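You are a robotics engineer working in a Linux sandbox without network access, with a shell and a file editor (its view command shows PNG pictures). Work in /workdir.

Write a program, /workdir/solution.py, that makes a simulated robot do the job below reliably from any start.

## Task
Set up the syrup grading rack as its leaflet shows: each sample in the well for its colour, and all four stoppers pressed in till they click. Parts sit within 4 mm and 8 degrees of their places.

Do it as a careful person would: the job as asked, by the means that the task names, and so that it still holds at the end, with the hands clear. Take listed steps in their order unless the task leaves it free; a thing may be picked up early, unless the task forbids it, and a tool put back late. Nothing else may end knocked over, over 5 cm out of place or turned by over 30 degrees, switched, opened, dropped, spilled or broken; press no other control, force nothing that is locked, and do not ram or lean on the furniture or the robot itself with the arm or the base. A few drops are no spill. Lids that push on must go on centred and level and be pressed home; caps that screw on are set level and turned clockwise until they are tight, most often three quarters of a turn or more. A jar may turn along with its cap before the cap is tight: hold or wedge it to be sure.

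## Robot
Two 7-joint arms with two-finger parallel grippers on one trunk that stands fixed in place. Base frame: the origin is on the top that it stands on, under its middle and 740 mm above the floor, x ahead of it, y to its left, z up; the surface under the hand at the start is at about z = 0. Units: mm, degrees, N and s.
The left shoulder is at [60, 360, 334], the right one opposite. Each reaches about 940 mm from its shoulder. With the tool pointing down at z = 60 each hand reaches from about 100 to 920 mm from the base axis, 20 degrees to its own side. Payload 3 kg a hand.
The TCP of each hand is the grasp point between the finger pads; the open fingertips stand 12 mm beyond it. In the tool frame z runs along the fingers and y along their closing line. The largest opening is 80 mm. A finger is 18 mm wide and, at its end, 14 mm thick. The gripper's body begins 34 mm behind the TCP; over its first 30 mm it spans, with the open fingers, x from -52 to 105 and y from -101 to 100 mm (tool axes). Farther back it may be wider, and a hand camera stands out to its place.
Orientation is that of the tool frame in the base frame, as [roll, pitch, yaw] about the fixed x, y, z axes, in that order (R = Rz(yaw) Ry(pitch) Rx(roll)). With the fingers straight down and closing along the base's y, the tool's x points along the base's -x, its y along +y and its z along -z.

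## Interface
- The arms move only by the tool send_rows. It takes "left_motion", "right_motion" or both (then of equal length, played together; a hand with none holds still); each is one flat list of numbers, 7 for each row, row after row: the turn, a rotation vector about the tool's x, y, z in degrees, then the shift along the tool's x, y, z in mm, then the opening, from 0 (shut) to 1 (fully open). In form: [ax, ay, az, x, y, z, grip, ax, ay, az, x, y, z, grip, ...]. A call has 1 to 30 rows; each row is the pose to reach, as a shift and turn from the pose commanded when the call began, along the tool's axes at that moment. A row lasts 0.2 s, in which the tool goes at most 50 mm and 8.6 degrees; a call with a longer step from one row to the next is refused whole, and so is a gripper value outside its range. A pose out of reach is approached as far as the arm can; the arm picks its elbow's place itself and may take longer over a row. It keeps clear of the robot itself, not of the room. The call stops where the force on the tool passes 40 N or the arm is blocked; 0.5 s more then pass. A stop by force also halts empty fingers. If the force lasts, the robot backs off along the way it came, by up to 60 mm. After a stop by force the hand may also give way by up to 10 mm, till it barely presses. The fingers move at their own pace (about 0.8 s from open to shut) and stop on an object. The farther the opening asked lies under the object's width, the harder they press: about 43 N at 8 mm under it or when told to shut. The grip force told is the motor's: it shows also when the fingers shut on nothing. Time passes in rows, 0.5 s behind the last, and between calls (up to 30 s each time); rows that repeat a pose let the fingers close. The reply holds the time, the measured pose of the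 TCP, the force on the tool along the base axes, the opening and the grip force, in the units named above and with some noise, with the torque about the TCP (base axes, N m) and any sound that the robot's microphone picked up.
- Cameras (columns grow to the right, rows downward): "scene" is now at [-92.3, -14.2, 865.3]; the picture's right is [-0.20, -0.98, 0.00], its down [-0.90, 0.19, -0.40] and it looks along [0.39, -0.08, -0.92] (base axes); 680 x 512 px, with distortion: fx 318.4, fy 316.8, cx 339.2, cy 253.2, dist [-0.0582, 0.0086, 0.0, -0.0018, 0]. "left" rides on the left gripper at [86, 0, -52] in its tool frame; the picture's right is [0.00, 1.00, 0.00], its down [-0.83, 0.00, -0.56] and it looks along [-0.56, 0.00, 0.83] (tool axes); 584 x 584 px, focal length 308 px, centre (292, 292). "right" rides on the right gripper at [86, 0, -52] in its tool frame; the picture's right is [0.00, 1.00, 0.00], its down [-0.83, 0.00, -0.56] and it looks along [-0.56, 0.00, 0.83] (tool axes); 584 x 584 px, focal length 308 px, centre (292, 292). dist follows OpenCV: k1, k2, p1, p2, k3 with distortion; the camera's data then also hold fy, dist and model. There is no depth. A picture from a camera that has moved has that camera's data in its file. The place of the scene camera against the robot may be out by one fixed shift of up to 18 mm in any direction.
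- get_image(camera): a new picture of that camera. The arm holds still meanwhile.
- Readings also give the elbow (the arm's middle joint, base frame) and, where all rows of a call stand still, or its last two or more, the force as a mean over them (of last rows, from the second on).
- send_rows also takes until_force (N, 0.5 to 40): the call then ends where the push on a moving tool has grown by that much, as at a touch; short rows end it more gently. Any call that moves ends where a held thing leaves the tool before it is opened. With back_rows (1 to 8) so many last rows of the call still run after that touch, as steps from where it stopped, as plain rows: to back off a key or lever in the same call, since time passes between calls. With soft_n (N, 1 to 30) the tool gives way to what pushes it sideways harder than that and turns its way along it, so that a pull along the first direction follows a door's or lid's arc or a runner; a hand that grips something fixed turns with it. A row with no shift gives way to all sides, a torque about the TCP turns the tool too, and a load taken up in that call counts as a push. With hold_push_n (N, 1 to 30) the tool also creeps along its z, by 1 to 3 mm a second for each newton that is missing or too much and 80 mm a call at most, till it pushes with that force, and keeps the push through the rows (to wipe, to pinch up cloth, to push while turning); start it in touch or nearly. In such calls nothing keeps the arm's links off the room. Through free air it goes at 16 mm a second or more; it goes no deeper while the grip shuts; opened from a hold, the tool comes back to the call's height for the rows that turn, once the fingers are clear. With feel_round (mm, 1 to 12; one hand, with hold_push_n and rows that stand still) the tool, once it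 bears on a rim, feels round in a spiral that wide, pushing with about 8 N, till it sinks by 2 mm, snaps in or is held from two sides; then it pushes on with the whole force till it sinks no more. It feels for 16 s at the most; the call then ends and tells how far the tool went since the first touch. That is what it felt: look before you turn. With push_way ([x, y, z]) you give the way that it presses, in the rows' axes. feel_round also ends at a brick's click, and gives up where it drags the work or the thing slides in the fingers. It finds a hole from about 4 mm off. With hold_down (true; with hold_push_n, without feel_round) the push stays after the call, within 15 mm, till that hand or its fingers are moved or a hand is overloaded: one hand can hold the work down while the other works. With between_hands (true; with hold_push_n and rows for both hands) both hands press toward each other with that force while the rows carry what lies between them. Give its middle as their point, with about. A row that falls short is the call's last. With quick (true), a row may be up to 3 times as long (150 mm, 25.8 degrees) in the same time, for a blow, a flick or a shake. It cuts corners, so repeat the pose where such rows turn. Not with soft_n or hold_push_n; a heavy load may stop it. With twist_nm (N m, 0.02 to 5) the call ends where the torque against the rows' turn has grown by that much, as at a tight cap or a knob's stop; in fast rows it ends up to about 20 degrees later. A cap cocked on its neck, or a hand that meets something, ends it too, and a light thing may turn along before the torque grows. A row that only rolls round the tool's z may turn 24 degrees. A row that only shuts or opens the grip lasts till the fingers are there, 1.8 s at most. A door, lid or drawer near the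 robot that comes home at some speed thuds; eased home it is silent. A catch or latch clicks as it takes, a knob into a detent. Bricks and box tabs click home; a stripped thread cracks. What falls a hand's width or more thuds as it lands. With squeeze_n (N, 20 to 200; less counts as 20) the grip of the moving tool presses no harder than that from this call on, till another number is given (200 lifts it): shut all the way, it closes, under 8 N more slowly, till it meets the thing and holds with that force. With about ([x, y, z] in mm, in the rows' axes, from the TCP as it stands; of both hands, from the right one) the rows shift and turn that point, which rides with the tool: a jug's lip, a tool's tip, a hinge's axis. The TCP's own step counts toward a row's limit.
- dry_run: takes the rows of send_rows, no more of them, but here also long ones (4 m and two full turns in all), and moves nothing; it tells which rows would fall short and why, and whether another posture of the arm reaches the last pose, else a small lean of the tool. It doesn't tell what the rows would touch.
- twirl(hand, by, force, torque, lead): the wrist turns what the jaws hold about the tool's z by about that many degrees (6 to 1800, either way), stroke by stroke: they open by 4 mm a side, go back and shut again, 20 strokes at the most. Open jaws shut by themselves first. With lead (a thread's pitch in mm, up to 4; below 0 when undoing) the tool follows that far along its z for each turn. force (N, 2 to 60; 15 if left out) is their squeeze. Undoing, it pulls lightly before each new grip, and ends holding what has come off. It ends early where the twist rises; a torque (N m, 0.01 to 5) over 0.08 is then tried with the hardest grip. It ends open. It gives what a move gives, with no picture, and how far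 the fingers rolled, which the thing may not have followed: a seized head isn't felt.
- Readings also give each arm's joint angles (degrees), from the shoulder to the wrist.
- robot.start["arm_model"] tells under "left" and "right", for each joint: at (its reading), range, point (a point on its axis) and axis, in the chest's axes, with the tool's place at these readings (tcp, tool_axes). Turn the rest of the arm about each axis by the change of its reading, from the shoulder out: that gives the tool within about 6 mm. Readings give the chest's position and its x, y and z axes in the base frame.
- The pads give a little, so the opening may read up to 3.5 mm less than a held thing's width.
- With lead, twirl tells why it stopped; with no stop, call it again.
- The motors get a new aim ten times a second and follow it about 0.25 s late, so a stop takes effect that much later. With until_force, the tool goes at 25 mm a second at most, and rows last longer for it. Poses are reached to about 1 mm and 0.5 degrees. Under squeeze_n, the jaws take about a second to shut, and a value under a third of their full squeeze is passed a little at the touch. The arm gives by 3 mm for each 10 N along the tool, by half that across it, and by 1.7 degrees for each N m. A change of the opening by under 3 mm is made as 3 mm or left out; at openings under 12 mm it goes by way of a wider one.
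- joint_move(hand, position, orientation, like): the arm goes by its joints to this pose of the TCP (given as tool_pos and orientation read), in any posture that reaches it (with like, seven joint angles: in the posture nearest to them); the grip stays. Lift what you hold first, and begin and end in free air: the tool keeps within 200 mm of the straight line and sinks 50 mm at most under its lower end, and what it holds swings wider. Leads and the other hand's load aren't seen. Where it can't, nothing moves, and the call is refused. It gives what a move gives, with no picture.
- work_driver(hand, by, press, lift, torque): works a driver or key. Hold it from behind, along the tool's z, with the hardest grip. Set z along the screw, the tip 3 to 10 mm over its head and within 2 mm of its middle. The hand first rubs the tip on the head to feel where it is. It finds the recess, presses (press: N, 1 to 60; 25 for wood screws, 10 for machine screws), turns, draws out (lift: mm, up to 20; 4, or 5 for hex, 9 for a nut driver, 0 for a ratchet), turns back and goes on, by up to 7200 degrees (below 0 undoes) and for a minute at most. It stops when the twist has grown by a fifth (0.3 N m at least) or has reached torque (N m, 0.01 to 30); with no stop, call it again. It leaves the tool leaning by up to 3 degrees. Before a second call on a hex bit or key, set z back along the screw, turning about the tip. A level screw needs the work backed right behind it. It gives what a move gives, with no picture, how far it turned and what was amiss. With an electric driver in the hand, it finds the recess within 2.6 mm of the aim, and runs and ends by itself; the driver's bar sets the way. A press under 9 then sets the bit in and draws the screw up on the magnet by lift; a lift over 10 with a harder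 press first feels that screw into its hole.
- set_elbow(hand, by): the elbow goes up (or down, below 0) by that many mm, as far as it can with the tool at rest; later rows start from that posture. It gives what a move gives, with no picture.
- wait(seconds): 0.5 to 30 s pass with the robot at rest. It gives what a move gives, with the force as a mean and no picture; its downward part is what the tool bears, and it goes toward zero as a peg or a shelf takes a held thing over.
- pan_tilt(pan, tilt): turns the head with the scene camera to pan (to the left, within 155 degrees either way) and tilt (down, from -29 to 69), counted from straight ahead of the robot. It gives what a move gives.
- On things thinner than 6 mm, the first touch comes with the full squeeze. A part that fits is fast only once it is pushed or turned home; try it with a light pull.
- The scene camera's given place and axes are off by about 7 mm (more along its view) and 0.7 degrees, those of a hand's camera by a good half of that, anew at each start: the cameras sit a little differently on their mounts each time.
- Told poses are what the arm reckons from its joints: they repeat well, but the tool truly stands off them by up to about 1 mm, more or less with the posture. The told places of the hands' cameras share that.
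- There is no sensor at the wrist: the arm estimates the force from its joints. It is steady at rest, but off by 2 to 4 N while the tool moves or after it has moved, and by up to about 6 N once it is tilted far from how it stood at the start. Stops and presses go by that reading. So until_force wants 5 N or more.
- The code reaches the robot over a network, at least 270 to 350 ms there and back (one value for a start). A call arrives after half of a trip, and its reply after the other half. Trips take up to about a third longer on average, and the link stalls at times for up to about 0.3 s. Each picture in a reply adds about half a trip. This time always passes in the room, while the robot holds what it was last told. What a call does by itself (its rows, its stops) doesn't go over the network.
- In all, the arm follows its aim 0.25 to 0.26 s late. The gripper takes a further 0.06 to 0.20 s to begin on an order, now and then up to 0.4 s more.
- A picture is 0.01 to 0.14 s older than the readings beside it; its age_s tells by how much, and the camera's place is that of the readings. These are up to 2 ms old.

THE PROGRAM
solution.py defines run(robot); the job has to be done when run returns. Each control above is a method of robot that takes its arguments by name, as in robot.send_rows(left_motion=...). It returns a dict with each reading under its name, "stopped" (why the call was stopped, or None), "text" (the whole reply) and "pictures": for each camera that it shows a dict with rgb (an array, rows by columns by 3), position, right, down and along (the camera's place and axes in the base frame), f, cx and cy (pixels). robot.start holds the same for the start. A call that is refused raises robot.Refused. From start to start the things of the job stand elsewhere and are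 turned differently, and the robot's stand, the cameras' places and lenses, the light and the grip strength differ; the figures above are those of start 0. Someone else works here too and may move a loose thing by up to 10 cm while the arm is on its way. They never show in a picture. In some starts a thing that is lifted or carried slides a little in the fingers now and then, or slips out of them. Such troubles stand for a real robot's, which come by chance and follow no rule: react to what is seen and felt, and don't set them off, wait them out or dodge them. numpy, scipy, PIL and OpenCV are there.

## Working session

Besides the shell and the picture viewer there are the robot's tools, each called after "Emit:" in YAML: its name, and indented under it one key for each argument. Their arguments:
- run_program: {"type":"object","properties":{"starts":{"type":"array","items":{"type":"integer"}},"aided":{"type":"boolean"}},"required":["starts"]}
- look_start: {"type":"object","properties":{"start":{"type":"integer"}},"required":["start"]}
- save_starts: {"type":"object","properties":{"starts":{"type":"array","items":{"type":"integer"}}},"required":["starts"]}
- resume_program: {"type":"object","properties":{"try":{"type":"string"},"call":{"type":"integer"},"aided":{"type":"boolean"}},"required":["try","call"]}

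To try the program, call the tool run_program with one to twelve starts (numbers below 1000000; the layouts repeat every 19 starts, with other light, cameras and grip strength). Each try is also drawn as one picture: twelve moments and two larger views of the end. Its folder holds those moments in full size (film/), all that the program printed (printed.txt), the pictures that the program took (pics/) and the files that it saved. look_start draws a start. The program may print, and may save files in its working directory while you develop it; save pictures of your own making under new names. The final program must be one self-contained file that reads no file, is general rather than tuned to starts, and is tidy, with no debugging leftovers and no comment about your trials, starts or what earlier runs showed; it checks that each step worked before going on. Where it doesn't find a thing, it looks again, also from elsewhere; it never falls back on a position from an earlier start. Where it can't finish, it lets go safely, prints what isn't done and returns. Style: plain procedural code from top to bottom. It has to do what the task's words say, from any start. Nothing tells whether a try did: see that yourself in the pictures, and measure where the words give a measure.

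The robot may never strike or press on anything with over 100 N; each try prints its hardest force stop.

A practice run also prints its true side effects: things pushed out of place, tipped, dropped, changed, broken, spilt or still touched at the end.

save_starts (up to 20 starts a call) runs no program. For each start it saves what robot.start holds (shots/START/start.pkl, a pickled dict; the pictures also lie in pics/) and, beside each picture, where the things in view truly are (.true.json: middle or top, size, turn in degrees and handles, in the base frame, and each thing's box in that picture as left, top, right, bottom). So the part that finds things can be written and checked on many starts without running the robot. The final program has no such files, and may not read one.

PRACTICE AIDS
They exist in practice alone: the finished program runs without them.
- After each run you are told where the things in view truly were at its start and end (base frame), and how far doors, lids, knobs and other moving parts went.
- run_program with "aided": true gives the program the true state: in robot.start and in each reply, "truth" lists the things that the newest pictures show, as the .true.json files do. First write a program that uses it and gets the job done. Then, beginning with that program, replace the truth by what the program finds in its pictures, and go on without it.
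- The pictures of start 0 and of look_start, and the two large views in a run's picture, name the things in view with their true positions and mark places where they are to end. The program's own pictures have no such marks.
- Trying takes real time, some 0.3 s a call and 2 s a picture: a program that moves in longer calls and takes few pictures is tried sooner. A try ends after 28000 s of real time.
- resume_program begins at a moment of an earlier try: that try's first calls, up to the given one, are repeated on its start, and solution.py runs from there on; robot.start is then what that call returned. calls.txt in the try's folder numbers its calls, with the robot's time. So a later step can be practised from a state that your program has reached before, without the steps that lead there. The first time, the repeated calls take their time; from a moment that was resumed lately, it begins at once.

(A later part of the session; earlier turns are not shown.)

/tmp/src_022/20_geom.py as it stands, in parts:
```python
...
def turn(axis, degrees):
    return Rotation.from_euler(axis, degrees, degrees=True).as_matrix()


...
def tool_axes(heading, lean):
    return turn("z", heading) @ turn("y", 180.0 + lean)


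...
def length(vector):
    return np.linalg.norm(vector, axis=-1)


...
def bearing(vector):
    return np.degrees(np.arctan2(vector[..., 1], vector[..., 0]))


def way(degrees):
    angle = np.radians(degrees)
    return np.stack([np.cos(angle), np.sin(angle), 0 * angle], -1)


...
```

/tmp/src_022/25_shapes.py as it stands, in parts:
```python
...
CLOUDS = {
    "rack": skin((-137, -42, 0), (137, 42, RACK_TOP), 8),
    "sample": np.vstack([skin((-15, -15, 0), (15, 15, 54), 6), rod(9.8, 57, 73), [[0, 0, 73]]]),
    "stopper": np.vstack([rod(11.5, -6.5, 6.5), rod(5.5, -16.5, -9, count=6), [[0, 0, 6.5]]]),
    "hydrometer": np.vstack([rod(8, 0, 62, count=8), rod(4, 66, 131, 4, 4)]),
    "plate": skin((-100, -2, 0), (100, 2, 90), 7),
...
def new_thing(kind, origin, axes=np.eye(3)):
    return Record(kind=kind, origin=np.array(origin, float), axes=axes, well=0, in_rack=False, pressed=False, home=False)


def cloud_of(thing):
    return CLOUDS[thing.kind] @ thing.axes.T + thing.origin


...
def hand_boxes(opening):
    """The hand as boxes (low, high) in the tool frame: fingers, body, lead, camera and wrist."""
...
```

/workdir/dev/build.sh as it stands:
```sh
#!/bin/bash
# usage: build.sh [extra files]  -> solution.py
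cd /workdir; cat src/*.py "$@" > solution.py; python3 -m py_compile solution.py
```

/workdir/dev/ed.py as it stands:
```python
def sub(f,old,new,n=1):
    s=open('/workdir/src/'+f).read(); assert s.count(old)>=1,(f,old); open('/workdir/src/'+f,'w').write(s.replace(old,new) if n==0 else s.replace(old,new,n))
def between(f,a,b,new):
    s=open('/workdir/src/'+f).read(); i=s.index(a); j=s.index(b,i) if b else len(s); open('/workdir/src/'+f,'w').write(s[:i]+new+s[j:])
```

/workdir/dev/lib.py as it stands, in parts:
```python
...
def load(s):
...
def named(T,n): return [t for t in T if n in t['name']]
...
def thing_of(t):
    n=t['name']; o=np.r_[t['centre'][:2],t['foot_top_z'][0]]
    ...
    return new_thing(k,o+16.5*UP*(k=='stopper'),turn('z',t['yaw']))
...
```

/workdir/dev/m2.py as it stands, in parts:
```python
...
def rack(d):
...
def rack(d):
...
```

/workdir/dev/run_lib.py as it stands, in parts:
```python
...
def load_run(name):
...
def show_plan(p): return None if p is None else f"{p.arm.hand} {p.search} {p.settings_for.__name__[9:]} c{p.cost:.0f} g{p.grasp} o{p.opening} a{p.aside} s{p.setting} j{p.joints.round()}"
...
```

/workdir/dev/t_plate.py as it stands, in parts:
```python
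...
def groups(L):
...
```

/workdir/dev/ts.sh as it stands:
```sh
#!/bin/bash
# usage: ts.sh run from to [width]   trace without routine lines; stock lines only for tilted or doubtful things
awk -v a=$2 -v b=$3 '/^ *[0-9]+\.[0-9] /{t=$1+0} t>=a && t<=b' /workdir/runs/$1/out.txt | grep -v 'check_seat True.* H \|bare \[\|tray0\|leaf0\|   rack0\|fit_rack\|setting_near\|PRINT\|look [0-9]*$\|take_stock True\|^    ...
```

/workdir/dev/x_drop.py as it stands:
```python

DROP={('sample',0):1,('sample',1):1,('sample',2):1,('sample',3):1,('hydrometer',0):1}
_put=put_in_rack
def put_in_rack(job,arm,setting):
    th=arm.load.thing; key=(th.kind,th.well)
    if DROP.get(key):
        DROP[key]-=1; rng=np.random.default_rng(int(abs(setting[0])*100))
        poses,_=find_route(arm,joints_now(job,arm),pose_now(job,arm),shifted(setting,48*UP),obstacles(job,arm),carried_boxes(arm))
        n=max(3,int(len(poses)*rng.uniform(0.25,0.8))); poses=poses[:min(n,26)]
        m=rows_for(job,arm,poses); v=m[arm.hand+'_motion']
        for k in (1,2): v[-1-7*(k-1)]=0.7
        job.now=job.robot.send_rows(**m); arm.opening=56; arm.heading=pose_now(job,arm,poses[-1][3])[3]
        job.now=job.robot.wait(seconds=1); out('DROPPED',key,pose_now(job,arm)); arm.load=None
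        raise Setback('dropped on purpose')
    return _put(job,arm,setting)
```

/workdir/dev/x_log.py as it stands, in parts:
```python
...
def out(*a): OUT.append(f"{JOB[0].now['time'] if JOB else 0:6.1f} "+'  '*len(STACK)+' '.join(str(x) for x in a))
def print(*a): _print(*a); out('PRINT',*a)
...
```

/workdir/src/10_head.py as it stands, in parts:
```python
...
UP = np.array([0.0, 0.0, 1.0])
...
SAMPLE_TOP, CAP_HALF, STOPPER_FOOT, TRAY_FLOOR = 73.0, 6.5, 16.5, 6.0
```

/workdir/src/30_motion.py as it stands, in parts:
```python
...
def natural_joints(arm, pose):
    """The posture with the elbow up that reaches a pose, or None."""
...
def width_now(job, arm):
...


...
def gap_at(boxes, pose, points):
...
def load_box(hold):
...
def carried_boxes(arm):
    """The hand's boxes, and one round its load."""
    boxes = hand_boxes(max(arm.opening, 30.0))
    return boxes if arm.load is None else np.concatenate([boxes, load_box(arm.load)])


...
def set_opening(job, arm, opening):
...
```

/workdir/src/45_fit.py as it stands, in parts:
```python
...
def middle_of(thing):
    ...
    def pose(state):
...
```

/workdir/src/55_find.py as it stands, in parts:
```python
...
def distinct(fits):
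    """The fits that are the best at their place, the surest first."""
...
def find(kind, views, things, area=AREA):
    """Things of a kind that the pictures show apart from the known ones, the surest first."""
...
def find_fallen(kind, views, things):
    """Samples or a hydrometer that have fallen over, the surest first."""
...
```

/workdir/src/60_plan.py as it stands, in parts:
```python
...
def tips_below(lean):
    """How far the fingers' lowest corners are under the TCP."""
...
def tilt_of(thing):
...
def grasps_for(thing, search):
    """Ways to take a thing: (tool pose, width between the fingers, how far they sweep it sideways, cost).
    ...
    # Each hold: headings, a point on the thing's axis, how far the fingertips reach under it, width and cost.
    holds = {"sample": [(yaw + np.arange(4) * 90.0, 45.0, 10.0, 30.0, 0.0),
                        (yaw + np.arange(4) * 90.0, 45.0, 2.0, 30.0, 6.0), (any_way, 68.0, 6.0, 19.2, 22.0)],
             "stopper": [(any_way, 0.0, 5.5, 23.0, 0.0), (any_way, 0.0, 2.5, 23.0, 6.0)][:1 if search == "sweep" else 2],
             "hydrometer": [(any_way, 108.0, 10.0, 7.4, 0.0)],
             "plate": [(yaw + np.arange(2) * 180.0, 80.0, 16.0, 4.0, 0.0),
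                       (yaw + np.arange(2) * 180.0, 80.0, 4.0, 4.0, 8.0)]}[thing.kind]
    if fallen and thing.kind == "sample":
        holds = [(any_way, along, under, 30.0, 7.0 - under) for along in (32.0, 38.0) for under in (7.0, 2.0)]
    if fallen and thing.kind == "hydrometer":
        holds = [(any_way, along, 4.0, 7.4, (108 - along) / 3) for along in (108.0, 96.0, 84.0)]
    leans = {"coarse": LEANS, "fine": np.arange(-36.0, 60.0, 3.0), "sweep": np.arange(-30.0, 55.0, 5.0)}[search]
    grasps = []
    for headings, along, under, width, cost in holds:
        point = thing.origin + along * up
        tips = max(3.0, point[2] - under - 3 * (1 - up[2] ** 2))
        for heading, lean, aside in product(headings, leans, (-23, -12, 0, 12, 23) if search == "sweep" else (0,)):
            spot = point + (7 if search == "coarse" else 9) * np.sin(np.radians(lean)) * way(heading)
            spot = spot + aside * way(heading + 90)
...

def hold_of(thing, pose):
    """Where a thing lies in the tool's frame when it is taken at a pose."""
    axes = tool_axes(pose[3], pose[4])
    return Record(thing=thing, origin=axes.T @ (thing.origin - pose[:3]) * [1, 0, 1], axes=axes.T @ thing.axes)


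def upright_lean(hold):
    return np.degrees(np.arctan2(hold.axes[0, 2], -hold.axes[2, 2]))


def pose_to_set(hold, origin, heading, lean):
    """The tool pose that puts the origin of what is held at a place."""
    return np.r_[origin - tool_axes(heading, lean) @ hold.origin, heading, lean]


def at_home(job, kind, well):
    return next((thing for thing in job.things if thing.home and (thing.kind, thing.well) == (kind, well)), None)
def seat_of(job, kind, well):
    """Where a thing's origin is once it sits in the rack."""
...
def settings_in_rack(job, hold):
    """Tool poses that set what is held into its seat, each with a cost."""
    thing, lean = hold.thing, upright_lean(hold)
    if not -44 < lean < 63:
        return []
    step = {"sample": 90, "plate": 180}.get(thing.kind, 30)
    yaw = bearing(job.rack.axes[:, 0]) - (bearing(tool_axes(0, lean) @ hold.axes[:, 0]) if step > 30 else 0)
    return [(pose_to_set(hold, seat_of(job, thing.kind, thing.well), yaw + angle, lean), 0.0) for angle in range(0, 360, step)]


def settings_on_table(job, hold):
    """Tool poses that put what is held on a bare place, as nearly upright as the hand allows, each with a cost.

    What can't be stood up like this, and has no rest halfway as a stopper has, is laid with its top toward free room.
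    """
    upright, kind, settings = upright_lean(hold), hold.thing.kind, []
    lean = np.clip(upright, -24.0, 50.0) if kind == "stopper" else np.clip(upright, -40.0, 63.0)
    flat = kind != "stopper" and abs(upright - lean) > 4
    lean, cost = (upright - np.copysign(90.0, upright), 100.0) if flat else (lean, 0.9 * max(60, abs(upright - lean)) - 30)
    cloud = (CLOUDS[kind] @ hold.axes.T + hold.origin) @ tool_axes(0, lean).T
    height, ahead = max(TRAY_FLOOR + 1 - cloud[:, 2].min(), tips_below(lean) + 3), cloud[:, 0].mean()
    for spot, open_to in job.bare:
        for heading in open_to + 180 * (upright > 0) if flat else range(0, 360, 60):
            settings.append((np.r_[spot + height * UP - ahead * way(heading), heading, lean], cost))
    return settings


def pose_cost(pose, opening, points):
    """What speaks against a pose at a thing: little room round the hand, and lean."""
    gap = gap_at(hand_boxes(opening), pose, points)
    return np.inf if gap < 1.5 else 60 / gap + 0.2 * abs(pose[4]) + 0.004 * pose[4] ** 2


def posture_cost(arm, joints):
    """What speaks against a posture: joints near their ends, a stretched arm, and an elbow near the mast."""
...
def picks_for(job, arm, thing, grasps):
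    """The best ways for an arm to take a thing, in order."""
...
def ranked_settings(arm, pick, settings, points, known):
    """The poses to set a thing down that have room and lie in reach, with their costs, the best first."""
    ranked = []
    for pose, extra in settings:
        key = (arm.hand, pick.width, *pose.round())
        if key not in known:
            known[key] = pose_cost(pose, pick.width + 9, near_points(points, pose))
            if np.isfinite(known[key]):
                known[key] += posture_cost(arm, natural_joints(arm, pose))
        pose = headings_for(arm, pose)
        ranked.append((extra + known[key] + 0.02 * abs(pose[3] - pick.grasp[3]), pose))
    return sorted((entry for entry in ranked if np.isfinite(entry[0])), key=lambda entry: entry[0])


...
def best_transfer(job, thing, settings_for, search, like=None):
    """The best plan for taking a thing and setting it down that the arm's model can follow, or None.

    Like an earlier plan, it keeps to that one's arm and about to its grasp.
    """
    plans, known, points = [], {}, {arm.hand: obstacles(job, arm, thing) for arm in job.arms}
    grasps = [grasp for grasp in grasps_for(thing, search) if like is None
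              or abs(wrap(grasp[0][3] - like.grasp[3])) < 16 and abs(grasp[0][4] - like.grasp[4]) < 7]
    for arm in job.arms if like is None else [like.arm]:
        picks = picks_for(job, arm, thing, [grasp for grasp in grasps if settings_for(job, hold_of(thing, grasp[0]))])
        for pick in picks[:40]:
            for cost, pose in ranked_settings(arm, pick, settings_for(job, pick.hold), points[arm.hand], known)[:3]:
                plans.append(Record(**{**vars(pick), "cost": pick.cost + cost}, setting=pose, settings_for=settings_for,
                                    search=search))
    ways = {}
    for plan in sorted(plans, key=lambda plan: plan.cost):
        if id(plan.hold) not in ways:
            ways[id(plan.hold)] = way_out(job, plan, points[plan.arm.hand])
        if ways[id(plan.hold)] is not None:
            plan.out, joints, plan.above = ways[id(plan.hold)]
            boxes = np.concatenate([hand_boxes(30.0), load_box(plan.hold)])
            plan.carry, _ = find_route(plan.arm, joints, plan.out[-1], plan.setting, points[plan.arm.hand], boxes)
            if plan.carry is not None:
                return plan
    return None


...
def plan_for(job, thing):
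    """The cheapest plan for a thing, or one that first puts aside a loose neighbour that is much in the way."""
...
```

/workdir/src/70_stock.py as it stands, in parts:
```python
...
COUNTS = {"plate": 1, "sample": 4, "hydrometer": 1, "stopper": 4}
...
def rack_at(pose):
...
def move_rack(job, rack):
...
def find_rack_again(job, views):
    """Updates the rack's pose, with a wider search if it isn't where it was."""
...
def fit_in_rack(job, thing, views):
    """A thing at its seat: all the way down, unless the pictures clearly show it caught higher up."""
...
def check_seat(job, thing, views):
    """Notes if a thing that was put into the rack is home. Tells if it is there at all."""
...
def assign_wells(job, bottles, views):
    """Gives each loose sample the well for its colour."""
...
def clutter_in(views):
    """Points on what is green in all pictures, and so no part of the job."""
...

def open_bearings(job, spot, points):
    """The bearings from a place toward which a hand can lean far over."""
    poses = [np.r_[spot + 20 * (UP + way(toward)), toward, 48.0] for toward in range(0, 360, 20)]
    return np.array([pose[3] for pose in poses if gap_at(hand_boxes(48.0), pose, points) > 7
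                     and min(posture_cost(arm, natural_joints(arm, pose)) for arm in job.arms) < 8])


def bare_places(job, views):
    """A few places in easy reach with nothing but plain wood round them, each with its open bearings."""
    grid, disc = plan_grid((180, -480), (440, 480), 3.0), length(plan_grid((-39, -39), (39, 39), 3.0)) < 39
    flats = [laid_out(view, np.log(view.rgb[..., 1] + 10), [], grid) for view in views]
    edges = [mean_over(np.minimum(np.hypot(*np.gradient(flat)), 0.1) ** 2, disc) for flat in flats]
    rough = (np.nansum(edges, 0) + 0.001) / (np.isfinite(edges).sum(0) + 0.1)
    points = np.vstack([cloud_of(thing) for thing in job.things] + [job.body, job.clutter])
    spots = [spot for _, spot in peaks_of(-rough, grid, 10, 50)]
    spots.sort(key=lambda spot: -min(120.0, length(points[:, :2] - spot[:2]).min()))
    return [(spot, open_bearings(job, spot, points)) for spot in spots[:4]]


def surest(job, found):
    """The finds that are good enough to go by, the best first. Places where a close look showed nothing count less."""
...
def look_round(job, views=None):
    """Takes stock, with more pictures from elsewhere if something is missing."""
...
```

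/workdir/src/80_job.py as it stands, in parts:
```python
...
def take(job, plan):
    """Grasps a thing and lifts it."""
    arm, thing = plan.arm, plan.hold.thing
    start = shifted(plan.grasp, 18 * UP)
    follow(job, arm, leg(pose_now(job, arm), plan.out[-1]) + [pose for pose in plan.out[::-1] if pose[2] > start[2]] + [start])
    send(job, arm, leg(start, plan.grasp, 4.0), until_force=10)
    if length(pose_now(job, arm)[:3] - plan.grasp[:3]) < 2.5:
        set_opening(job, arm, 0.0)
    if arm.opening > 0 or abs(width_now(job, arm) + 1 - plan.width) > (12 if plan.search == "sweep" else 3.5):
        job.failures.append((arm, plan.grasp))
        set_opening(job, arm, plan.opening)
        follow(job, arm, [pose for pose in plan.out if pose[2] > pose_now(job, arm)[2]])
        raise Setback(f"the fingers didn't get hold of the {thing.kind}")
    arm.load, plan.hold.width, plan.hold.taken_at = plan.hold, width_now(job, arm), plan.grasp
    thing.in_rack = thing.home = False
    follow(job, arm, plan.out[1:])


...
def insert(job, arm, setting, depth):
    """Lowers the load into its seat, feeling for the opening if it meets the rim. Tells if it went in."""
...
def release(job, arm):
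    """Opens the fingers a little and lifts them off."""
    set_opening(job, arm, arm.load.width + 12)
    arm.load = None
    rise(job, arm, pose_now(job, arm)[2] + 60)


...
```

```bash
cd /workdir; export OMP_NUM_THREADS=1; python3 - <<'E'
import sys; sys.path.insert(0,'dev')
from ed import *
between('70_stock.py','def take_stock(','def look_round(','''def strays(job, kind, views):
    """Things of a kind that have fallen into seats which are thought to be empty."""
    filled, found = [(thing.kind, thing.well) for thing in job.things if thing.in_rack], []
    for well in range(COUNTS[kind]):
        if (kind, well) not in filled and (kind != "stopper" or ("sample", well) in filled):
            found.append(fit_in_rack(job, Record(kind=kind, well=well), views))
            found[-1].well = well
    return [thing for thing in found if thing.score > 0.42]


def find_loose(job, kind, views):
    """The things of a kind that aren't known to be in the rack. Odd places are searched if some are missing."""
    missing = COUNTS[kind] - sum(thing.kind == kind for thing in job.things)
    found = surest(job, find(kind, views, job.things))[:missing] if missing else []
    sure = [thing for thing in found if thing.score > 0.47]
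    if len(sure) < missing:
        fallen = find_fallen(kind, views, job.things + sure) if kind in ("sample", "hydrometer") else []
        found = distinct(found + surest(job, fallen + strays(job, kind, views)))[:missing]
    return found


def tray_under(loose):
    """The tray that holds the plate and the hydrometer, if both still stand in it."""
    for plate, hydrometer in product(loose["plate"], loose["hydrometer"]):
        offset = (plate.origin - hydrometer.origin) * [1, 1, 0]
        if abs(length(offset) - 65) < 6 and tilt_of(hydrometer) < 15:
            toward = bearing(plate.axes[:, 1] * (plate.axes[:, 1] @ offset))
            return [new_thing("tray", hydrometer.origin * [1, 1, 0], turn("z", toward - 90))]
    return []


def take_stock(job, views):
    """Works out from pictures of the table where everything is. Tells if all was found."""
    find_rack_again(job, views)
    trays = [thing for thing in job.things if thing.kind == "tray"]
    job.things = [job.rack] + [thing for thing in job.things if thing.in_rack]
    job.things = [thing for thing in job.things if thing is job.rack or check_seat(job, thing, views)]
    job.things += [leaflet for leaflet in find("leaflet", views, job.things)[:1] if leaflet.score > 0.25]
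    job.clutter, loose = clutter_in(views), {}
    for kind in COUNTS:
        loose[kind] = find_loose(job, kind, views)
        job.things += loose[kind]
    assign_wells(job, loose["sample"], views)
    for thing in sum(loose.values(), []):
        if length(thing.origin - seat_of(job, thing.kind, thing.well)) < 30 and tilt_of(thing) < 15 + 180 * (thing.kind == "stopper"):
            thing.in_rack, thing.pressed = True, thing.kind != "stopper"
            check_seat(job, thing, views)
    job.things += trays or tray_under(loose)
    job.bare = bare_places(job, views)
    return all(sum(thing.kind == kind for thing in job.things) == count for kind, count in COUNTS.items())


''')
E
cat > /tmp/c.py <<'E'
import sys; sys.path.insert(0,'/workdir/dev')
from run_lib import *
for name,sl in (('022_start22',slice(-8,None)),('022_start52',slice(-8,None)),('022_start51',slice(0,8))):
    job,L=load_run(name)
    views=[e['view'] for e in L[sl]]
    job.rack=thing_of([t for e in L[:8] for t in named(e['truth'],'grading rack')][0]); job.things=[job.rack]
    t=time.time(); print(name,take_stock(job,views),round(time.time()-t),[(f.kind[:2],f.well,f.home,f.in_rack,round(float(f.score),2)) for f in job.things if f.kind in COUNTS])
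    if sl.start==0:
        for k in COUNTS: print(k,[round(float(fit_in_rack(job,Record(kind=k,well=w),views).score),2) for w in range(COUNTS[k])])
    else:
        job.things=[f for f in job.things if f.kind!='stopper']
        r=job.rack; true=r.origin.copy(); move_rack(job,rack_at(np.r_[r.origin+[60,-70,0],bearing(r.axes[:,0])+15])); t=time.time(); find_rack_again(job,views); print(job.rack.origin-true,time.time()-t)
E
python3 /tmp/c.py
```

```text
022_start22 False 14 [('pl', 0, True, True, 0.86), ('sa', 2, True, True, 0.46), ('sa', 1, True, True, 0.44), ('sa', 0, True, True, 0.43), ('hy', 0, True, True, 0.69), ('st', 0, False, False, 0.54), ('st', 0, False, False, 0.52), ('st', 0, False, False, 0.47), ('st', 0, False, False, 0.46)]
[ 4.2 -2.9  0. ] 1.7393033504486084
022_start52 False 13 [('pl', 0, True, True, 0.53), ('sa', 0, True, True, 0.47), ('sa', 3, True, True, 0.45), ('sa', 1, True, True, 0.43), ('hy', 0, True, True, 0.75), ('st', 0, False, False, 0.49), ('st', 0, False, False, 0.47), ('st', 0, False, False, 0.46), ('st', 0, False, False, 0.45)]
[-4.6  8.9  0. ] 1.677344560623169
022_start51 True 10 [('pl', 0, False, False, 0.68), ('sa', 2, False, False, 0.68), ('sa', 3, False, False, 0.67), ('sa', 0, False, False, 0.65), ('sa', 1, False, False, 0.6), ('hy', 0, False, False, 0.42), ('st', 0, False, False, 0.8), ('st', 0, False, False, 0.72), ('st', 0, False, False, 0.67), ('st', 0, False, False, 0.61)]
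plate [0.31]
sample [0.13, 0.18, 0.16, 0.18]
hydrometer [0.11]
stopper [0.27, 0.26, 0.27, 0.31]
```

```bash
cd /workdir; python3 - <<'E'
s=open('/workdir/dev/x_drop.py').read()
s=s.replace("DROP={('sample',0):1,('sample',1):1,('sample',2):1,('sample',3):1,('hydrometer',0):1}","DROP={('sample',0):1,('sample',1):1,('sample',3):1,('stopper',2):1,('hydrometer',0):1}")
s=s.replace("        m=rows_for","        poses=[p+[0,0,0,0,min(20,4*i)] for i,p in enumerate(poses)]\n        m=rows_for")
s=s.replace("rng.uniform(0.25,0.8)","rng.uniform(0.45,0.8)")
open('/workdir/dev/x_drop.py','w').write(s)
E
dev/build.sh dev/x_log.py dev/x_drop.py
```

```text
(no output)
```

Emit:
run_program:
  starts: [61,65]
  aided: true

```text
start 61: the program ran to its end; ended at 2091 s after 983 calls; force stops 0; side effects: none; picture: runs/024_start61/film.png
truly, at the start (base frame, mm): grading rack middle [376.0, 86.0, 20.0], turned -87.0 degrees; golden syrup sample middle [357.0, 286.0, 43.0], turned -14.0 degrees; amber syrup sample middle [259.0, 378.0, 43.0], turned -163.0 degrees; dark syrup sample middle [340.0, 423.0, 43.0], turned -8.0 degrees; very dark syrup sample middle [285.0, 300.0, 43.0], turned -93.0 degrees; hydrometer middle [333.0, -200.0, 72.0], turned -90.0 degrees; backing plate middle [398.0, -200.0, 51.0], turned -90.0 degrees; stopper middle [277.0, -27.0, 12.0], turned -54.0 degrees; stopper middle [153.0, -238.0, 12.0], turned -61.0 degrees; stopper middle [205.0, -227.0, 12.0], turned -172.0 degrees; stopper middle [200.0, -275.0, 12.0], turned 25.0 degrees; syrup grading leaflet middle [580.0, 111.0, 133.0], turned -88.0 degrees; sample tray middle [330.0, 345.0, 6.0], turned -90.0 degrees; stopper tray middle [330.0, -200.0, 15.0],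 turned -90.0 degrees; green t-shirt middle [409.0, 562.0, 32.0], its own corners (two of the hem, then the upper outer ends) [[405.0, 641.0, 1.0], [413.0, 569.0, 1.0], [311.0, 513.0, 1.0], [486.0, 617.0, 1.0]], the middle of its top edge [387.0, 478.0, 5.0], 21% lying open
truly, at the end (base frame, mm): grading rack middle [376.0, 86.0, 20.0], turned -87.0 degrees; golden syrup sample middle [357.0, 189.0, 53.0], turned -176.0 degrees; amber syrup sample middle [311.0, 224.0, 20.0], turned 174.0 degrees; dark syrup sample middle [365.0, 81.0, 53.0], turned -87.0 degrees; very dark syrup sample middle [368.0, 24.0, 53.0], turned 93.0 degrees; hydrometer middle [371.0, -26.0, 82.0], turned -23.0 degrees; backing plate middle [401.0, 110.0, 61.0], turned -87.0 degrees; stopper middle [357.0, 189.0, 91.0], turned -49.0 degrees; stopper middle [153.0, -238.0, 12.0], turned -61.0 degrees; stopper middle [365.0, 81.0, 91.0], turned 68.0 degrees; stopper middle [368.0, 24.0, 91.0], turned 22.0 degrees; stopper tray middle [330.0, -200.0, 15.0], turned -90.0 degrees; syrup grading leaflet middle [580.0, 111.0, 133.0], turned -88.0 degrees
the golden sample: dropped on purpose
the amber sample: dropped on purpose
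the amber sample: neither hand gets at the sample at [313. 255.  18.]
the amber sample: neither hand gets at the sample at [314. 259.  32.]
the amber sample: neither hand gets at the sample at [314. 259.  32.]
the very dark sample: dropped on purpose
the stopper of the dark sample: dropped on purpose
the hydrometer: dropped on purpose
the hydrometer: neither hand gets at the hydrometer at [ 369. -112.   14.]
the hydrometer: neither hand gets at the hydrometer at [ 369. -111.   13.]
the hydrometer: neither hand gets at the hydrometer at [ 369. -111.   13.]
the amber sample: neither hand gets at the sample at [314. 259.  31.]
the hydrometer: the hydrometer isn't home
the amber sample: neither hand gets at the sample at [314. 259.  31.]
the hydrometer: the hydrometer has turned in the fingers
the hydrometer: the hydrometer has turned in the fingers
not done: the amber sample, the stopper of the amber sample

start 65: the program ran to its end; ended at 1574 s after 724 calls; force stops 0; side effects: none; picture: runs/024_start65/film.png
truly, at the start (base frame, mm): grading rack middle [364.0, 27.0, 20.0], turned -77.0 degrees; golden syrup sample middle [370.0, 360.0, 43.0], turned 168.0 degrees; amber syrup sample middle [303.0, 287.0, 43.0], turned -30.0 degrees; dark syrup sample middle [374.0, 313.0, 43.0], turned -170.0 degrees; very dark syrup sample middle [304.0, 234.0, 43.0], turned 125.0 degrees; hydrometer middle [333.0, -250.0, 72.0], turned -90.0 degrees; backing plate middle [396.0, -250.0, 51.0], turned -90.0 degrees; stopper middle [245.0, -82.0, 12.0], turned 54.0 degrees; stopper middle [285.0, -248.0, 18.0], turned 68.0 degrees; stopper middle [164.0, -253.0, 12.0], turned 10.0 degrees; stopper middle [244.0, -317.0, 18.0], turned 174.0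 degrees; syrup grading leaflet middle [568.0, 42.0, 133.0], turned -93.0 degrees; sample tray middle [335.0, 299.0, 6.0], turned -89.0 degrees; stopper tray middle [330.0, -250.0, 15.0], turned -90.0 degrees
truly, at the end (base frame, mm): grading rack middle [364.0, 27.0, 20.0], turned -77.0 degrees; golden syrup sample middle [292.0, 168.0, 15.0], turned 117.0 degrees; amber syrup sample middle [342.0, 72.0, 53.0], turned -77.0 degrees; dark syrup sample middle [354.0, 18.0, 53.0], turned -167.0 degrees; very dark syrup sample middle [457.0, 86.0, 15.0], turned -177.0 degrees; hydrometer middle [377.0, -85.0, 82.0], turned -144.0 degrees; backing plate middle [385.0, 55.0, 61.0], turned -77.0 degrees; stopper middle [342.0, 72.0, 91.0], turned 49.0 degrees; stopper middle [354.0, 18.0, 91.0], turned -172.0 degrees; stopper middle [164.0, -253.0, 12.0], turned 10.0 degrees; stopper middle [240.0, -317.0, 18.0], turned 173.0 degrees; stopper tray middle [326.0, -250.0, 15.0], turned -90.0 degrees; syrup grading leaflet middle [568.0, 42.0, 133.0], turned -93.0 degrees
the golden sample: dropped on purpose
the golden sample: neither hand gets at the sample at [325. 185.  17.]
the golden sample: neither hand gets at the sample at [325. 185.  17.]
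the golden sample: neither hand gets at the sample at [325. 185.  17.]
the amber sample: dropped on purpose
the amber sample: neither hand gets at the sample at [262.  -6.  15.]
the amber sample: neither hand gets at the sample at [262.  -6.  15.]
the very dark sample: dropped on purpose
the very dark sample: neither hand gets at the sample at [456. 122.  14.]
the very dark sample: neither hand gets at the sample at [455. 122.  15.]
the very dark sample: neither hand gets at the sample at [456. 122.  13.]
the stopper of the dark sample: dropped on purpose
the hydrometer: dropped on purpose
the golden sample: neither hand gets at the sample at [325. 185.  17.]
the very dark sample: neither hand gets at the sample at [455. 122.  14.]
the golden sample: neither hand gets at the sample at [325. 185.  18.]
the very dark sample: neither hand gets at the sample at [455. 122.  15.]
not done: the golden sample, the very dark sample, the stopper of the golden sample, the stopper of the very dark sample
```

```bash
cd /workdir; export OMP_NUM_THREADS=1; grep -B1 "SETBACK in plan_for" runs/024_start6?/out.txt | grep STEP | awk '{print $1,$4,$5,$7}' | tr '\n' ';'; cat >> dev/run_lib.py <<'E'
def snap(name,call):
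    job=pickle.loads(pickle.load(open(f'/workdir/runs/{name}/snap.pkl','rb'))[call]); return job
def plan_map(job,extra=(),size=520,centre=(330,0),half=420):
    im=np.full((size,size,3),255,np.uint8); k=size/(2*half)
    def px(P): return np.c_[size/2-(P[:,1]-centre[1])*k,size/2-(P[:,0]-centre[0])*k].round().astype(int)
    for P,col in [(job.body,(150,150,150)),(job.clutter,(0,160,0))]+[(cloud_of(t),{'sample':(255,120,0),'stopper':(150,0,0),'rack':(170,130,90)}.get(t.kind,(80,80,255))) for t in job.things]+[(P,(255,0,255)) for P in extra]:
        for p in px(P): cv2.circle(im,tuple(p.tolist()),1,col,-1)
    return im
E
cat > /tmp/c.py <<'E'
import sys; sys.path.insert(0,'/workdir/dev')
from run_lib import *
import re
ims=[]; C=[]
for name in ('024_start61','024_start65'):
    T=open(f'/workdir/runs/{name}/out.txt').read(); seen=set()
    for m in re.finditer(r"STEP \('(\w+)', (\d)\) call (\d+)\n.*SETBACK in plan_for",T):
        if m.group(1,2) in seen: continue
        seen.add(m.group(1,2)); job=snap(name,int(m[3])); th=[t for t in job.things if t.kind==m[1] and t.well==int(m[2]) and not t.home][0]
        C.append((name,int(m[3]),m[1],int(m[2])))
        print(name,m.groups(),th.origin,round(tilt_of(th)),round(bearing(th.axes[:,2])),[len(o) for _,o in job.bare],[len(picks_for(job,a,th,grasps_for(th,'fine'))) for a in job.arms])
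        ims.append(plan_map(job,[cloud_of(th)],400,th.origin[:2],220))
print(C)
ims+=[ims[0]*0]*(6-len(ims)); cv2.imwrite('/tmp/o.png',np.vstack([np.hstack(ims[:3]),np.hstack(ims[3:6])])[...,::-1])
E
echo; python3 /tmp/c.py
```

```text
runs/024_start61/out.txt- ('sample', 1) 192;runs/024_start61/out.txt- ('sample', 1) 210;runs/024_start61/out.txt- ('sample', 1) 228;runs/024_start61/out.txt-1219.0 0) call ;runs/024_start61/out.txt-1262.3 0) call ;runs/024_start61/out.txt-1306.4 0) call ;runs/024_start61/out.txt-1434.0 1) call ;runs/024_start61/out.txt-1634.7 1) call ;runs/024_start65/out.txt- ('sample', 0) 77;runs/024_start65/out.txt- ('sample', 0) 95;runs/024_start65/out.txt- ('sample', 0) 113;runs/024_start65/out.txt- ('sample', 1) 170;runs/024_start65/out.txt- ('sample', 3) 355;runs/024_start65/out.txt- ('sample', 3) 373;runs/024_start65/out.txt- ('sample', 3) 391;runs/024_start65/out.txt-1307.2 0) call ;runs/024_start65/out.txt-1348.2 3) call ;runs/024_start65/out.txt-1437.8 0) call ;runs/024_start65/out.txt-1483.2 3) call ;
024_start61 ('sample', '1', '192') [312.9 255.   17.9] 86 -94 [10, 12, 7, 1] [0, 0]
024_start61 ('hydrometer', '0', '595') [ 369.2 -111.6   14.4] 90 -83 [10, 2, 1, 1] [0, 0]
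024_start65 ('sample', '0', '77') [324.6 184.8  17.1] 92 -153 [1, 1, 0, 5] [0, 0]
024_start65 ('sample', '1', '170') [262.3  -5.7  15. ] 90 75 [5, 0, 0, 0] [42, 57]
024_start65 ('sample', '3', '355') [455.7 122.4  14.5] 89 -87 [9, 0, 0, 0] [0, 0]
[('024_start61', 192, 'sample', 1), ('024_start61', 595, 'hydrometer', 0), ('024_start65', 77, 'sample', 0), ('024_start65', 170, 'sample', 1), ('024_start65', 355, 'sample', 3)]
```

View /tmp/o.png

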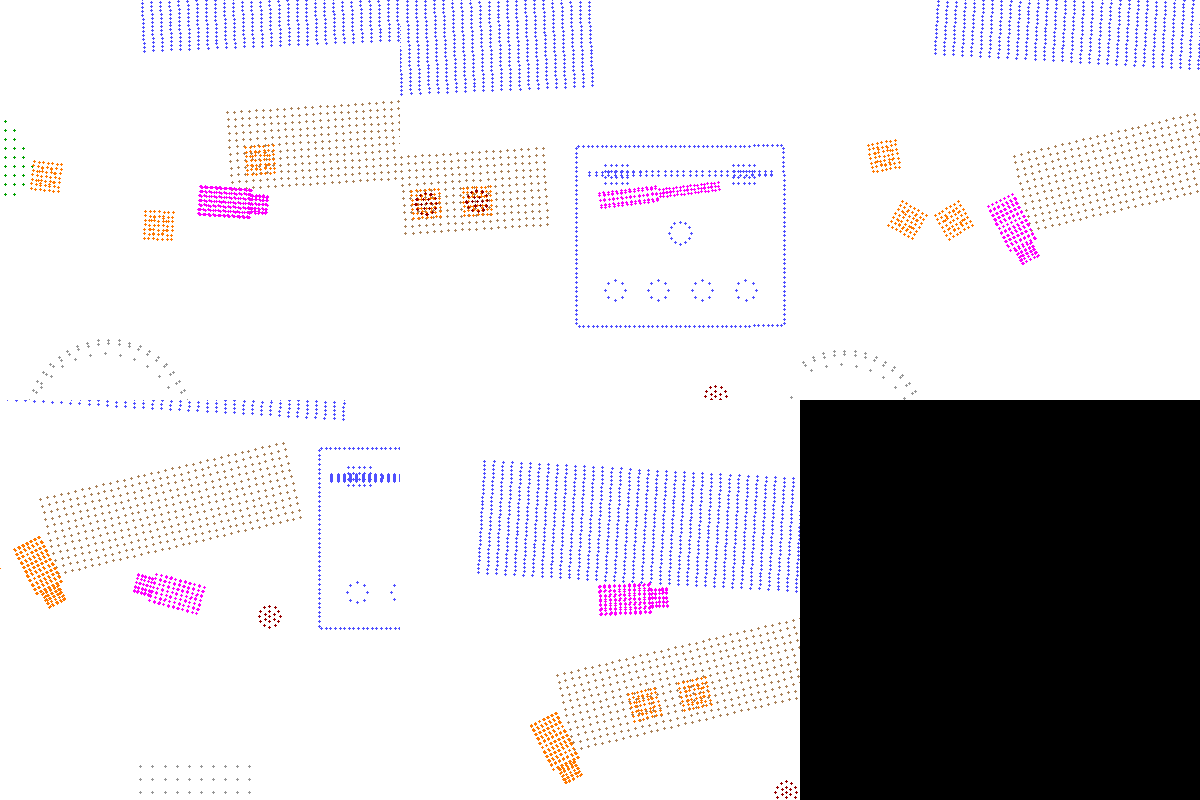

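```bash
cd /workdir; export OMP_NUM_THREADS=1; python3 - <<'E'
import sys; sys.path.insert(0,'dev')
from ed import *
sub('60_plan.py','''for along in (32.0, 38.0) for under in (7.0, 2.0)]
''','''for along in (32.0, 38.0) for under in (7.0, 2.0)]
        holds += [(any_way + 90, SAMPLE_TOP / 2, under, SAMPLE_TOP, 17.0 - under) for under in (7.0, 2.0)]
''')
between('60_plan.py','def hold_of(','def pose_to_set(','''def hold_of(thing, pose):
    """Where a thing lies in the tool's frame once the fingers have centred it at a pose."""
    axes = tool_axes(pose[3], pose[4])
    origin = axes.T @ (thing.origin - pose[:3]) - [0, axes[:, 1] @ (middle_of(thing) - pose[:3]), 0]
    return Record(thing=thing, origin=origin, axes=axes.T @ thing.axes, taken_at=pose)


def by_its_ends(hold):
    return hold.thing.kind == "sample" and abs(hold.axes[1, 2]) > 0.5


def upright_lean(hold):
    return np.degrees(np.arctan2(hold.axes[0, 2], -hold.axes[2, 2]))


''')
sub('60_plan.py','    if not -44 < lean < 63:','    if not -44 < lean < 63 or by_its_ends(hold):')
between('60_plan.py','    upright, kind, settings = upright_lean(hold)','def pose_cost(','''    upright, kind, settings = upright_lean(hold), hold.thing.kind, []
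    lean = np.clip(upright, -24.0, 50.0) if kind == "stopper" else np.clip(upright, -40.0, 63.0)
    cost = 0.9 * max(60.0, abs(upright - lean)) - 30
    flat = by_its_ends(hold) or kind != "stopper" and abs(upright - lean) > 4
    if flat:
        lean, cost = hold.taken_at[4] if by_its_ends(hold) else upright - np.copysign(90.0, upright), 100.0
    cloud = (CLOUDS[kind] @ hold.axes.T + hold.origin) @ tool_axes(0, lean).T
    height = max(TRAY_FLOOR + 1 - cloud[:, 2].min(), tips_below(lean) + 3)
    for spot, open_to in job.bare:
        for heading in open_to - bearing(tool_axes(0, lean) @ hold.axes[:, 2]) if flat else range(0, 360, 60):
            place = spot - turn("z", heading) @ cloud.mean(0)
            settings.append((np.r_[place[:2], height, heading, lean], cost))
    return settings


''')
sub('80_job.py','arm.load, plan.hold.width, plan.hold.taken_at = plan.hold, width_now(job, arm), plan.grasp','arm.load, plan.hold.width = plan.hold, width_now(job, arm)')
sub('80_job.py','set_opening(job, arm, arm.load.width + 12)','set_opening(job, arm, min(80.0, arm.load.width + 12))')
sub('60_plan.py','pose_cost(pose, pick.width + 9, near_points','pose_cost(pose, min(80.0, pick.width + 9), near_points')
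sub('60_plan.py','boxes = np.concatenate([hand_boxes(30.0), load_box(plan.hold)])','boxes = np.concatenate([hand_boxes(max(plan.width, 30.0)), load_box(plan.hold)])')
sub('30_motion.py','''    boxes = hand_boxes(max(arm.opening, 30.0))
    return boxes if arm.load is None else np.concatenate([boxes, load_box(arm.load)])
''','''    if arm.load is None:
        return hand_boxes(max(arm.opening, 30.0))
    return np.concatenate([hand_boxes(max(arm.load.width, 30.0)), load_box(arm.load)])
''')
between('70_stock.py','def open_bearings(','def bare_places(','''def open_bearings(job, spot, points):
    """The bearings from a place toward which a hand can lean far over."""
    def open_for(pose):
        return gap_at(hand_boxes(48.0), pose, points) > 7 \\
            and min(posture_cost(arm, natural_joints(arm, pose)) for arm in job.arms) < 8

    return np.array([toward for toward in range(0, 360, 20)
                     if any(open_for(np.r_[spot + 20 * (UP + way(toward)), toward + half_turn, lean])
                            for half_turn, lean in ((0, 48), (180, -29)))], float)


''')
sub('70_stock.py','for spot in spots[:4]]','for spot in spots[:5]]')
E
cat > /tmp/c.py <<'E'
import sys; sys.path.insert(0,'/workdir/dev')
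from run_lib import *
for name,call,kind,well in [('024_start61', 192, 'sample', 1), ('024_start65', 77, 'sample', 0), ('024_start65', 170, 'sample', 1), ('024_start65', 355, 'sample', 3)]:
    job=snap(name,call); th=[t for t in job.things if t.kind==kind and t.well==well and not t.home][0]
    pts=np.vstack([cloud_of(t) for t in job.things]+[job.body,job.clutter]); t=time.time()
    job.bare=[(s,open_bearings(job,s,pts)) for s,_ in job.bare]; print([(s[:2],len(o)) for s,o in job.bare],round(time.time()-t,1))
    try: p=plan_for(job,th); print(p.hold.thing is th,show_plan(p),round(time.time()-t))
    except Setback as e: print(e)
E
python3 /tmp/c.py; dev/ts.sh 024_start61 1470 2100 | grep -v "samp1\|stop[0-9]\|('stopper\|('sample\|take_stock\|plan_for neither" | cut -c1-175 | head -50
```

```text
[(array([ 399., -456.]), 10), (array([ 264., -468.]), 12), (array([192.,  84.]), 8), (array([225., 123.]), 1)] 0.3
False right coarse on_table c34 g[285.3 301.   52.7  86.9   0. ] o48.0 a0 s[225. 123.  54.  60.  -0.] j[ 71.  48.   0.  90.   0.  43. -16.] 12
[(array([186.,  21.]), 3), (array([222.,  57.]), 1), (array([186., 225.]), 0), (array([ 240., -450.]), 7)] 0.2
True right fine on_table c125 g[292.  168.4  18.1 116.7   0. ] o80.0 a0 s[221.6  54.8  24.6 170.    0. ] j[ 66.  36.  -0. 119.  -0.  25. -50.] 4
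[(array([ 234., -450.]), 7), (array([186., 192.]), 1), (array([195., 132.]), 1), (array([294., 339.]), 0)] 0.2
True right fine on_table c129 g[270.3  23.4  18.7  74.6 -12. ] o39.0 a0 s[192.1 129.4  26.   80.  -12. ] j[ 51.  26.  10. 152.   7.  -9. -22.] 4
[(array([ 231., -465.]), 9), (array([204.,  69.]), 0), (array([186., 219.]), 2), (array([240.,  33.]), 0)] 0.2
True right fine on_table c174 g[453.3  85.7  25.  182.5  27. ] o80.0 a0 s[ 237.  -465.3   33.3  -50.    27. ] j[ 80.  42. -31. 123. -32.   4. -93.] 7
 hydr0 [369.1 -111.5 13.5] t89 s0.83 err[0.2 -0.5 0.2] t90 hydrom
1478.2 STEP ('hydrometer', 0) call 708
1478.2 plan_for hydr0 [369.1 -111.5 13.5] t89 s0.83 err[0.2 -0.5 0.2] t90 hydrom right coarse in_rack c51 g[382.9 -221.9 22.6 97.1 -28 ] o25.4 a0 s[366.5 -20.2 127.4 123.7 61.
1513.3 relocate hydr0 [369.5 -110.9 14 ] t89 s0.83 err[0.7 0.1 0.6] t90 hydrom
1513.3 prepare right fine in_rack c51 g[383.6 -222.5 23.1 97.2 -30 ] o25.4 a0 s[366.5 -20.2 128.6 123.7 59.5]
1523.0 take [383.3 -221.8 77.7 97.1 -29.7] F[0.1, -1.5, -2.0] w5.9 
1530.5 look_at_load hydr0 [378.7 -38 61.2] t6 s0.83 err[1.9 -3.9 -2.7] t0 hydrom
1535.9 lower [366.4 -18.4 153.1 123.6 53.2] F[1.1, -3.7, 0.3] w5.9 : F
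1553.1 feel_round [365.8 -18.5 152.3 122.6 53.6] F[2.4, -2.8, 9.4] w6.1 the right tool went since the first touch: [-0.7, -0.5, -1.0]
1554.6 lower [365.3 -18.2 151.9 123.6 53.3] F[-0.2, -1.2, -0.9] w6.1 : F
1558.7 check_seat False hydr0 [371.3 -25.9 16 ] t0 s0.83 R err[-11.1 93 64.5] t96 hydrom
1558.7 SETBACK in put_in_rack the hydrometer isn't home
1592.5 check_seat False hydr0 [370.4 -27 16 ] t1 s0.83 R err[-10.8 92.1 64.5] t96 hydrom
 hydr0 [404.8 -57 22.4] t96 s0.82 err[1 0.6 -1 ] t96 hydrom
 hydr0 [404.9 -57 22.6] t95 s0.82 err[1 0.5 -0.5] t96 hydrom
 hydr0 [404.7 -57.2 22.6] t96 s0.83 err[0.9 0.4 -0.8] t96 hydrom
1677.8 STEP ('hydrometer', 0) call 795
1677.8 plan_for hydr0 [404.7 -57.2 22.6] t96 s0.83 err[0.9 0.4 -0.8] t96 hydrom left fine on_table c116 g[368.4 -159.4 17.9 -109.5 6 ] o25.4 a0 s[222.2 3.8 20.9 -100 0.3]
1713.5 relocate hydr0 [403.6 -57 24.7] t96 s0.83 err[0 0.6 0.6] t96 hydrom
1713.5 prepare left fine on_table c116 g[367.8 -159.2 19 -109.3 6 ] o25.4 a0 s[222.2 3.9 21 -100 -0.2]
1723.5 take [368.2 -159.5 73.8 -109.4 6.3] F[-1.4, 0.3, -0.6] w6.1 
1731.9 lower [221.7 4.5 14.5 -100 -0.3] F[-1.5, 2.2, 0.5] w6.1 : F
 hydr0 [241.9 109.1 8 ] t91 s0.76 err[-0.9 -1.3 -1 ] t90 hydrom
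1765.8 STEP ('hydrometer', 0) call 836
1765.8 plan_for hydr0 [241.9 109.1 8 ] t91 s0.76 err[-0.9 -1.3 -1 ] t90 hydrom left coarse in_rack c54 g[221.8 -0.4 18.1 -280.4 -28 ] o25.4 a0 s[361.1 -33.3 127.1 -146.3 62.8]
1801.3 relocate hydr0 [241.9 110.1 9.2] t90 s0.76 err[-0.5 -0.4 1.6] t90 hydrom
1801.3 prepare left fine in_rack c54 g[222.4 -0.7 18.1 -280 -30 ] o25.4 a0 s[364 -31.3 128.6 -146.3 59.6]
1811.0 take [222.3 -0.9 73.1 -279.6 -30.2] F[-2.5, -0.4, 1.7] w5.7 
1819.7 look_at_load hydr0 [361.1 -32.2 62.4] t6 s0.76 err[-4.9 -3.7 -1.5] t1 hydrom
1834.8 lower [222.9 -1.4 15 -280.1 -30 ] F[-2.2, 1.0, 2.0] w6.1 : F
 hydr0 [243.6 109.2 8.7] t91 s0.78 err[-0.8 -1.1 -0 ] t90 hydrom
1877.2 STEP ('hydrometer', 0) call 886
1877.2 plan_for hydr0 [243.6 109.2 8.7] t91 s0.78 err[-0.8 -1.1 -0 ] t90 hydrom left coarse in_rack c54 g[222.5 -0.1 18.1 -281 -28 ] o25.4 a0 s[362 -32.6 127.2 -146.3 62.6]
1914.3 relocate hydr0 [243.2 110.2 8.9] t89 s0.78 err[-0.7 -0.2 1.7] t90 hydrom
1914.3 prepare left fine in_rack c53 g[222.7 -0.4 18.3 -280.5 -30 ] o25.4 a0 s[364.1 -31.2 128.6 -146.3 59.3]
1924.2 take [222.5 -0.6 73.1 -280.7 -30.2] F[-2.4, -0.5, 1.3] w5.9 
1933.0 look_at_load hydr0 [361.8 -33.1 63 ] t7 s0.78 err[-5.7 -4 -0.9] t0 hydrom
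1948.0 lower [223.9 0.1 15.4 -280.7 -30.4] F[-0.9, -0.5, 2.8] w5.9 : F
 hydr0 [244.9 109.8 8.8] t91 s0.75 err[0.1 -1.5 0 ] t90 hydrom
1990.1 STEP ('hydrometer', 0) call 936
1990.1 plan_for hydr0 [244.9 109.8 8.8] t91 s0.75 err[0.1 -1.5 0 ] t90 hydrom left coarse in_rack c54 g[223.1 0.6 18.1 -281.3 -28 ] o25.4 a0 s[361.9 -32.6 127.2 -146.3 62.7]
2027.4 relocate hydr0 [244.6 111.2 8.9] t90 s0.75 err[0.3 -0.2 1.2] t90 hydrom
2027.4 prepare left fine in_rack c54 g[223.5 0.7 18.1 -280.8 -30 ] o25.4 a0 s[363.5 -31.6 128.5 -146.3 59.7]
2037.2 take [223.9 0.9 73.1 -280.7 -30 ] F[-1.7, -0.5, 0.8] w6.1 
2046.0 look_at_load hydr0 [370.1 -27.1 43.9] t2 s0.75 err[1.4 0.3 -20.7] t0 hydrom
2053.8 lower [359.6 -34.2 140.2 -146 62.3] F[-1.1, -2.8, 0.5] w6.1 
```

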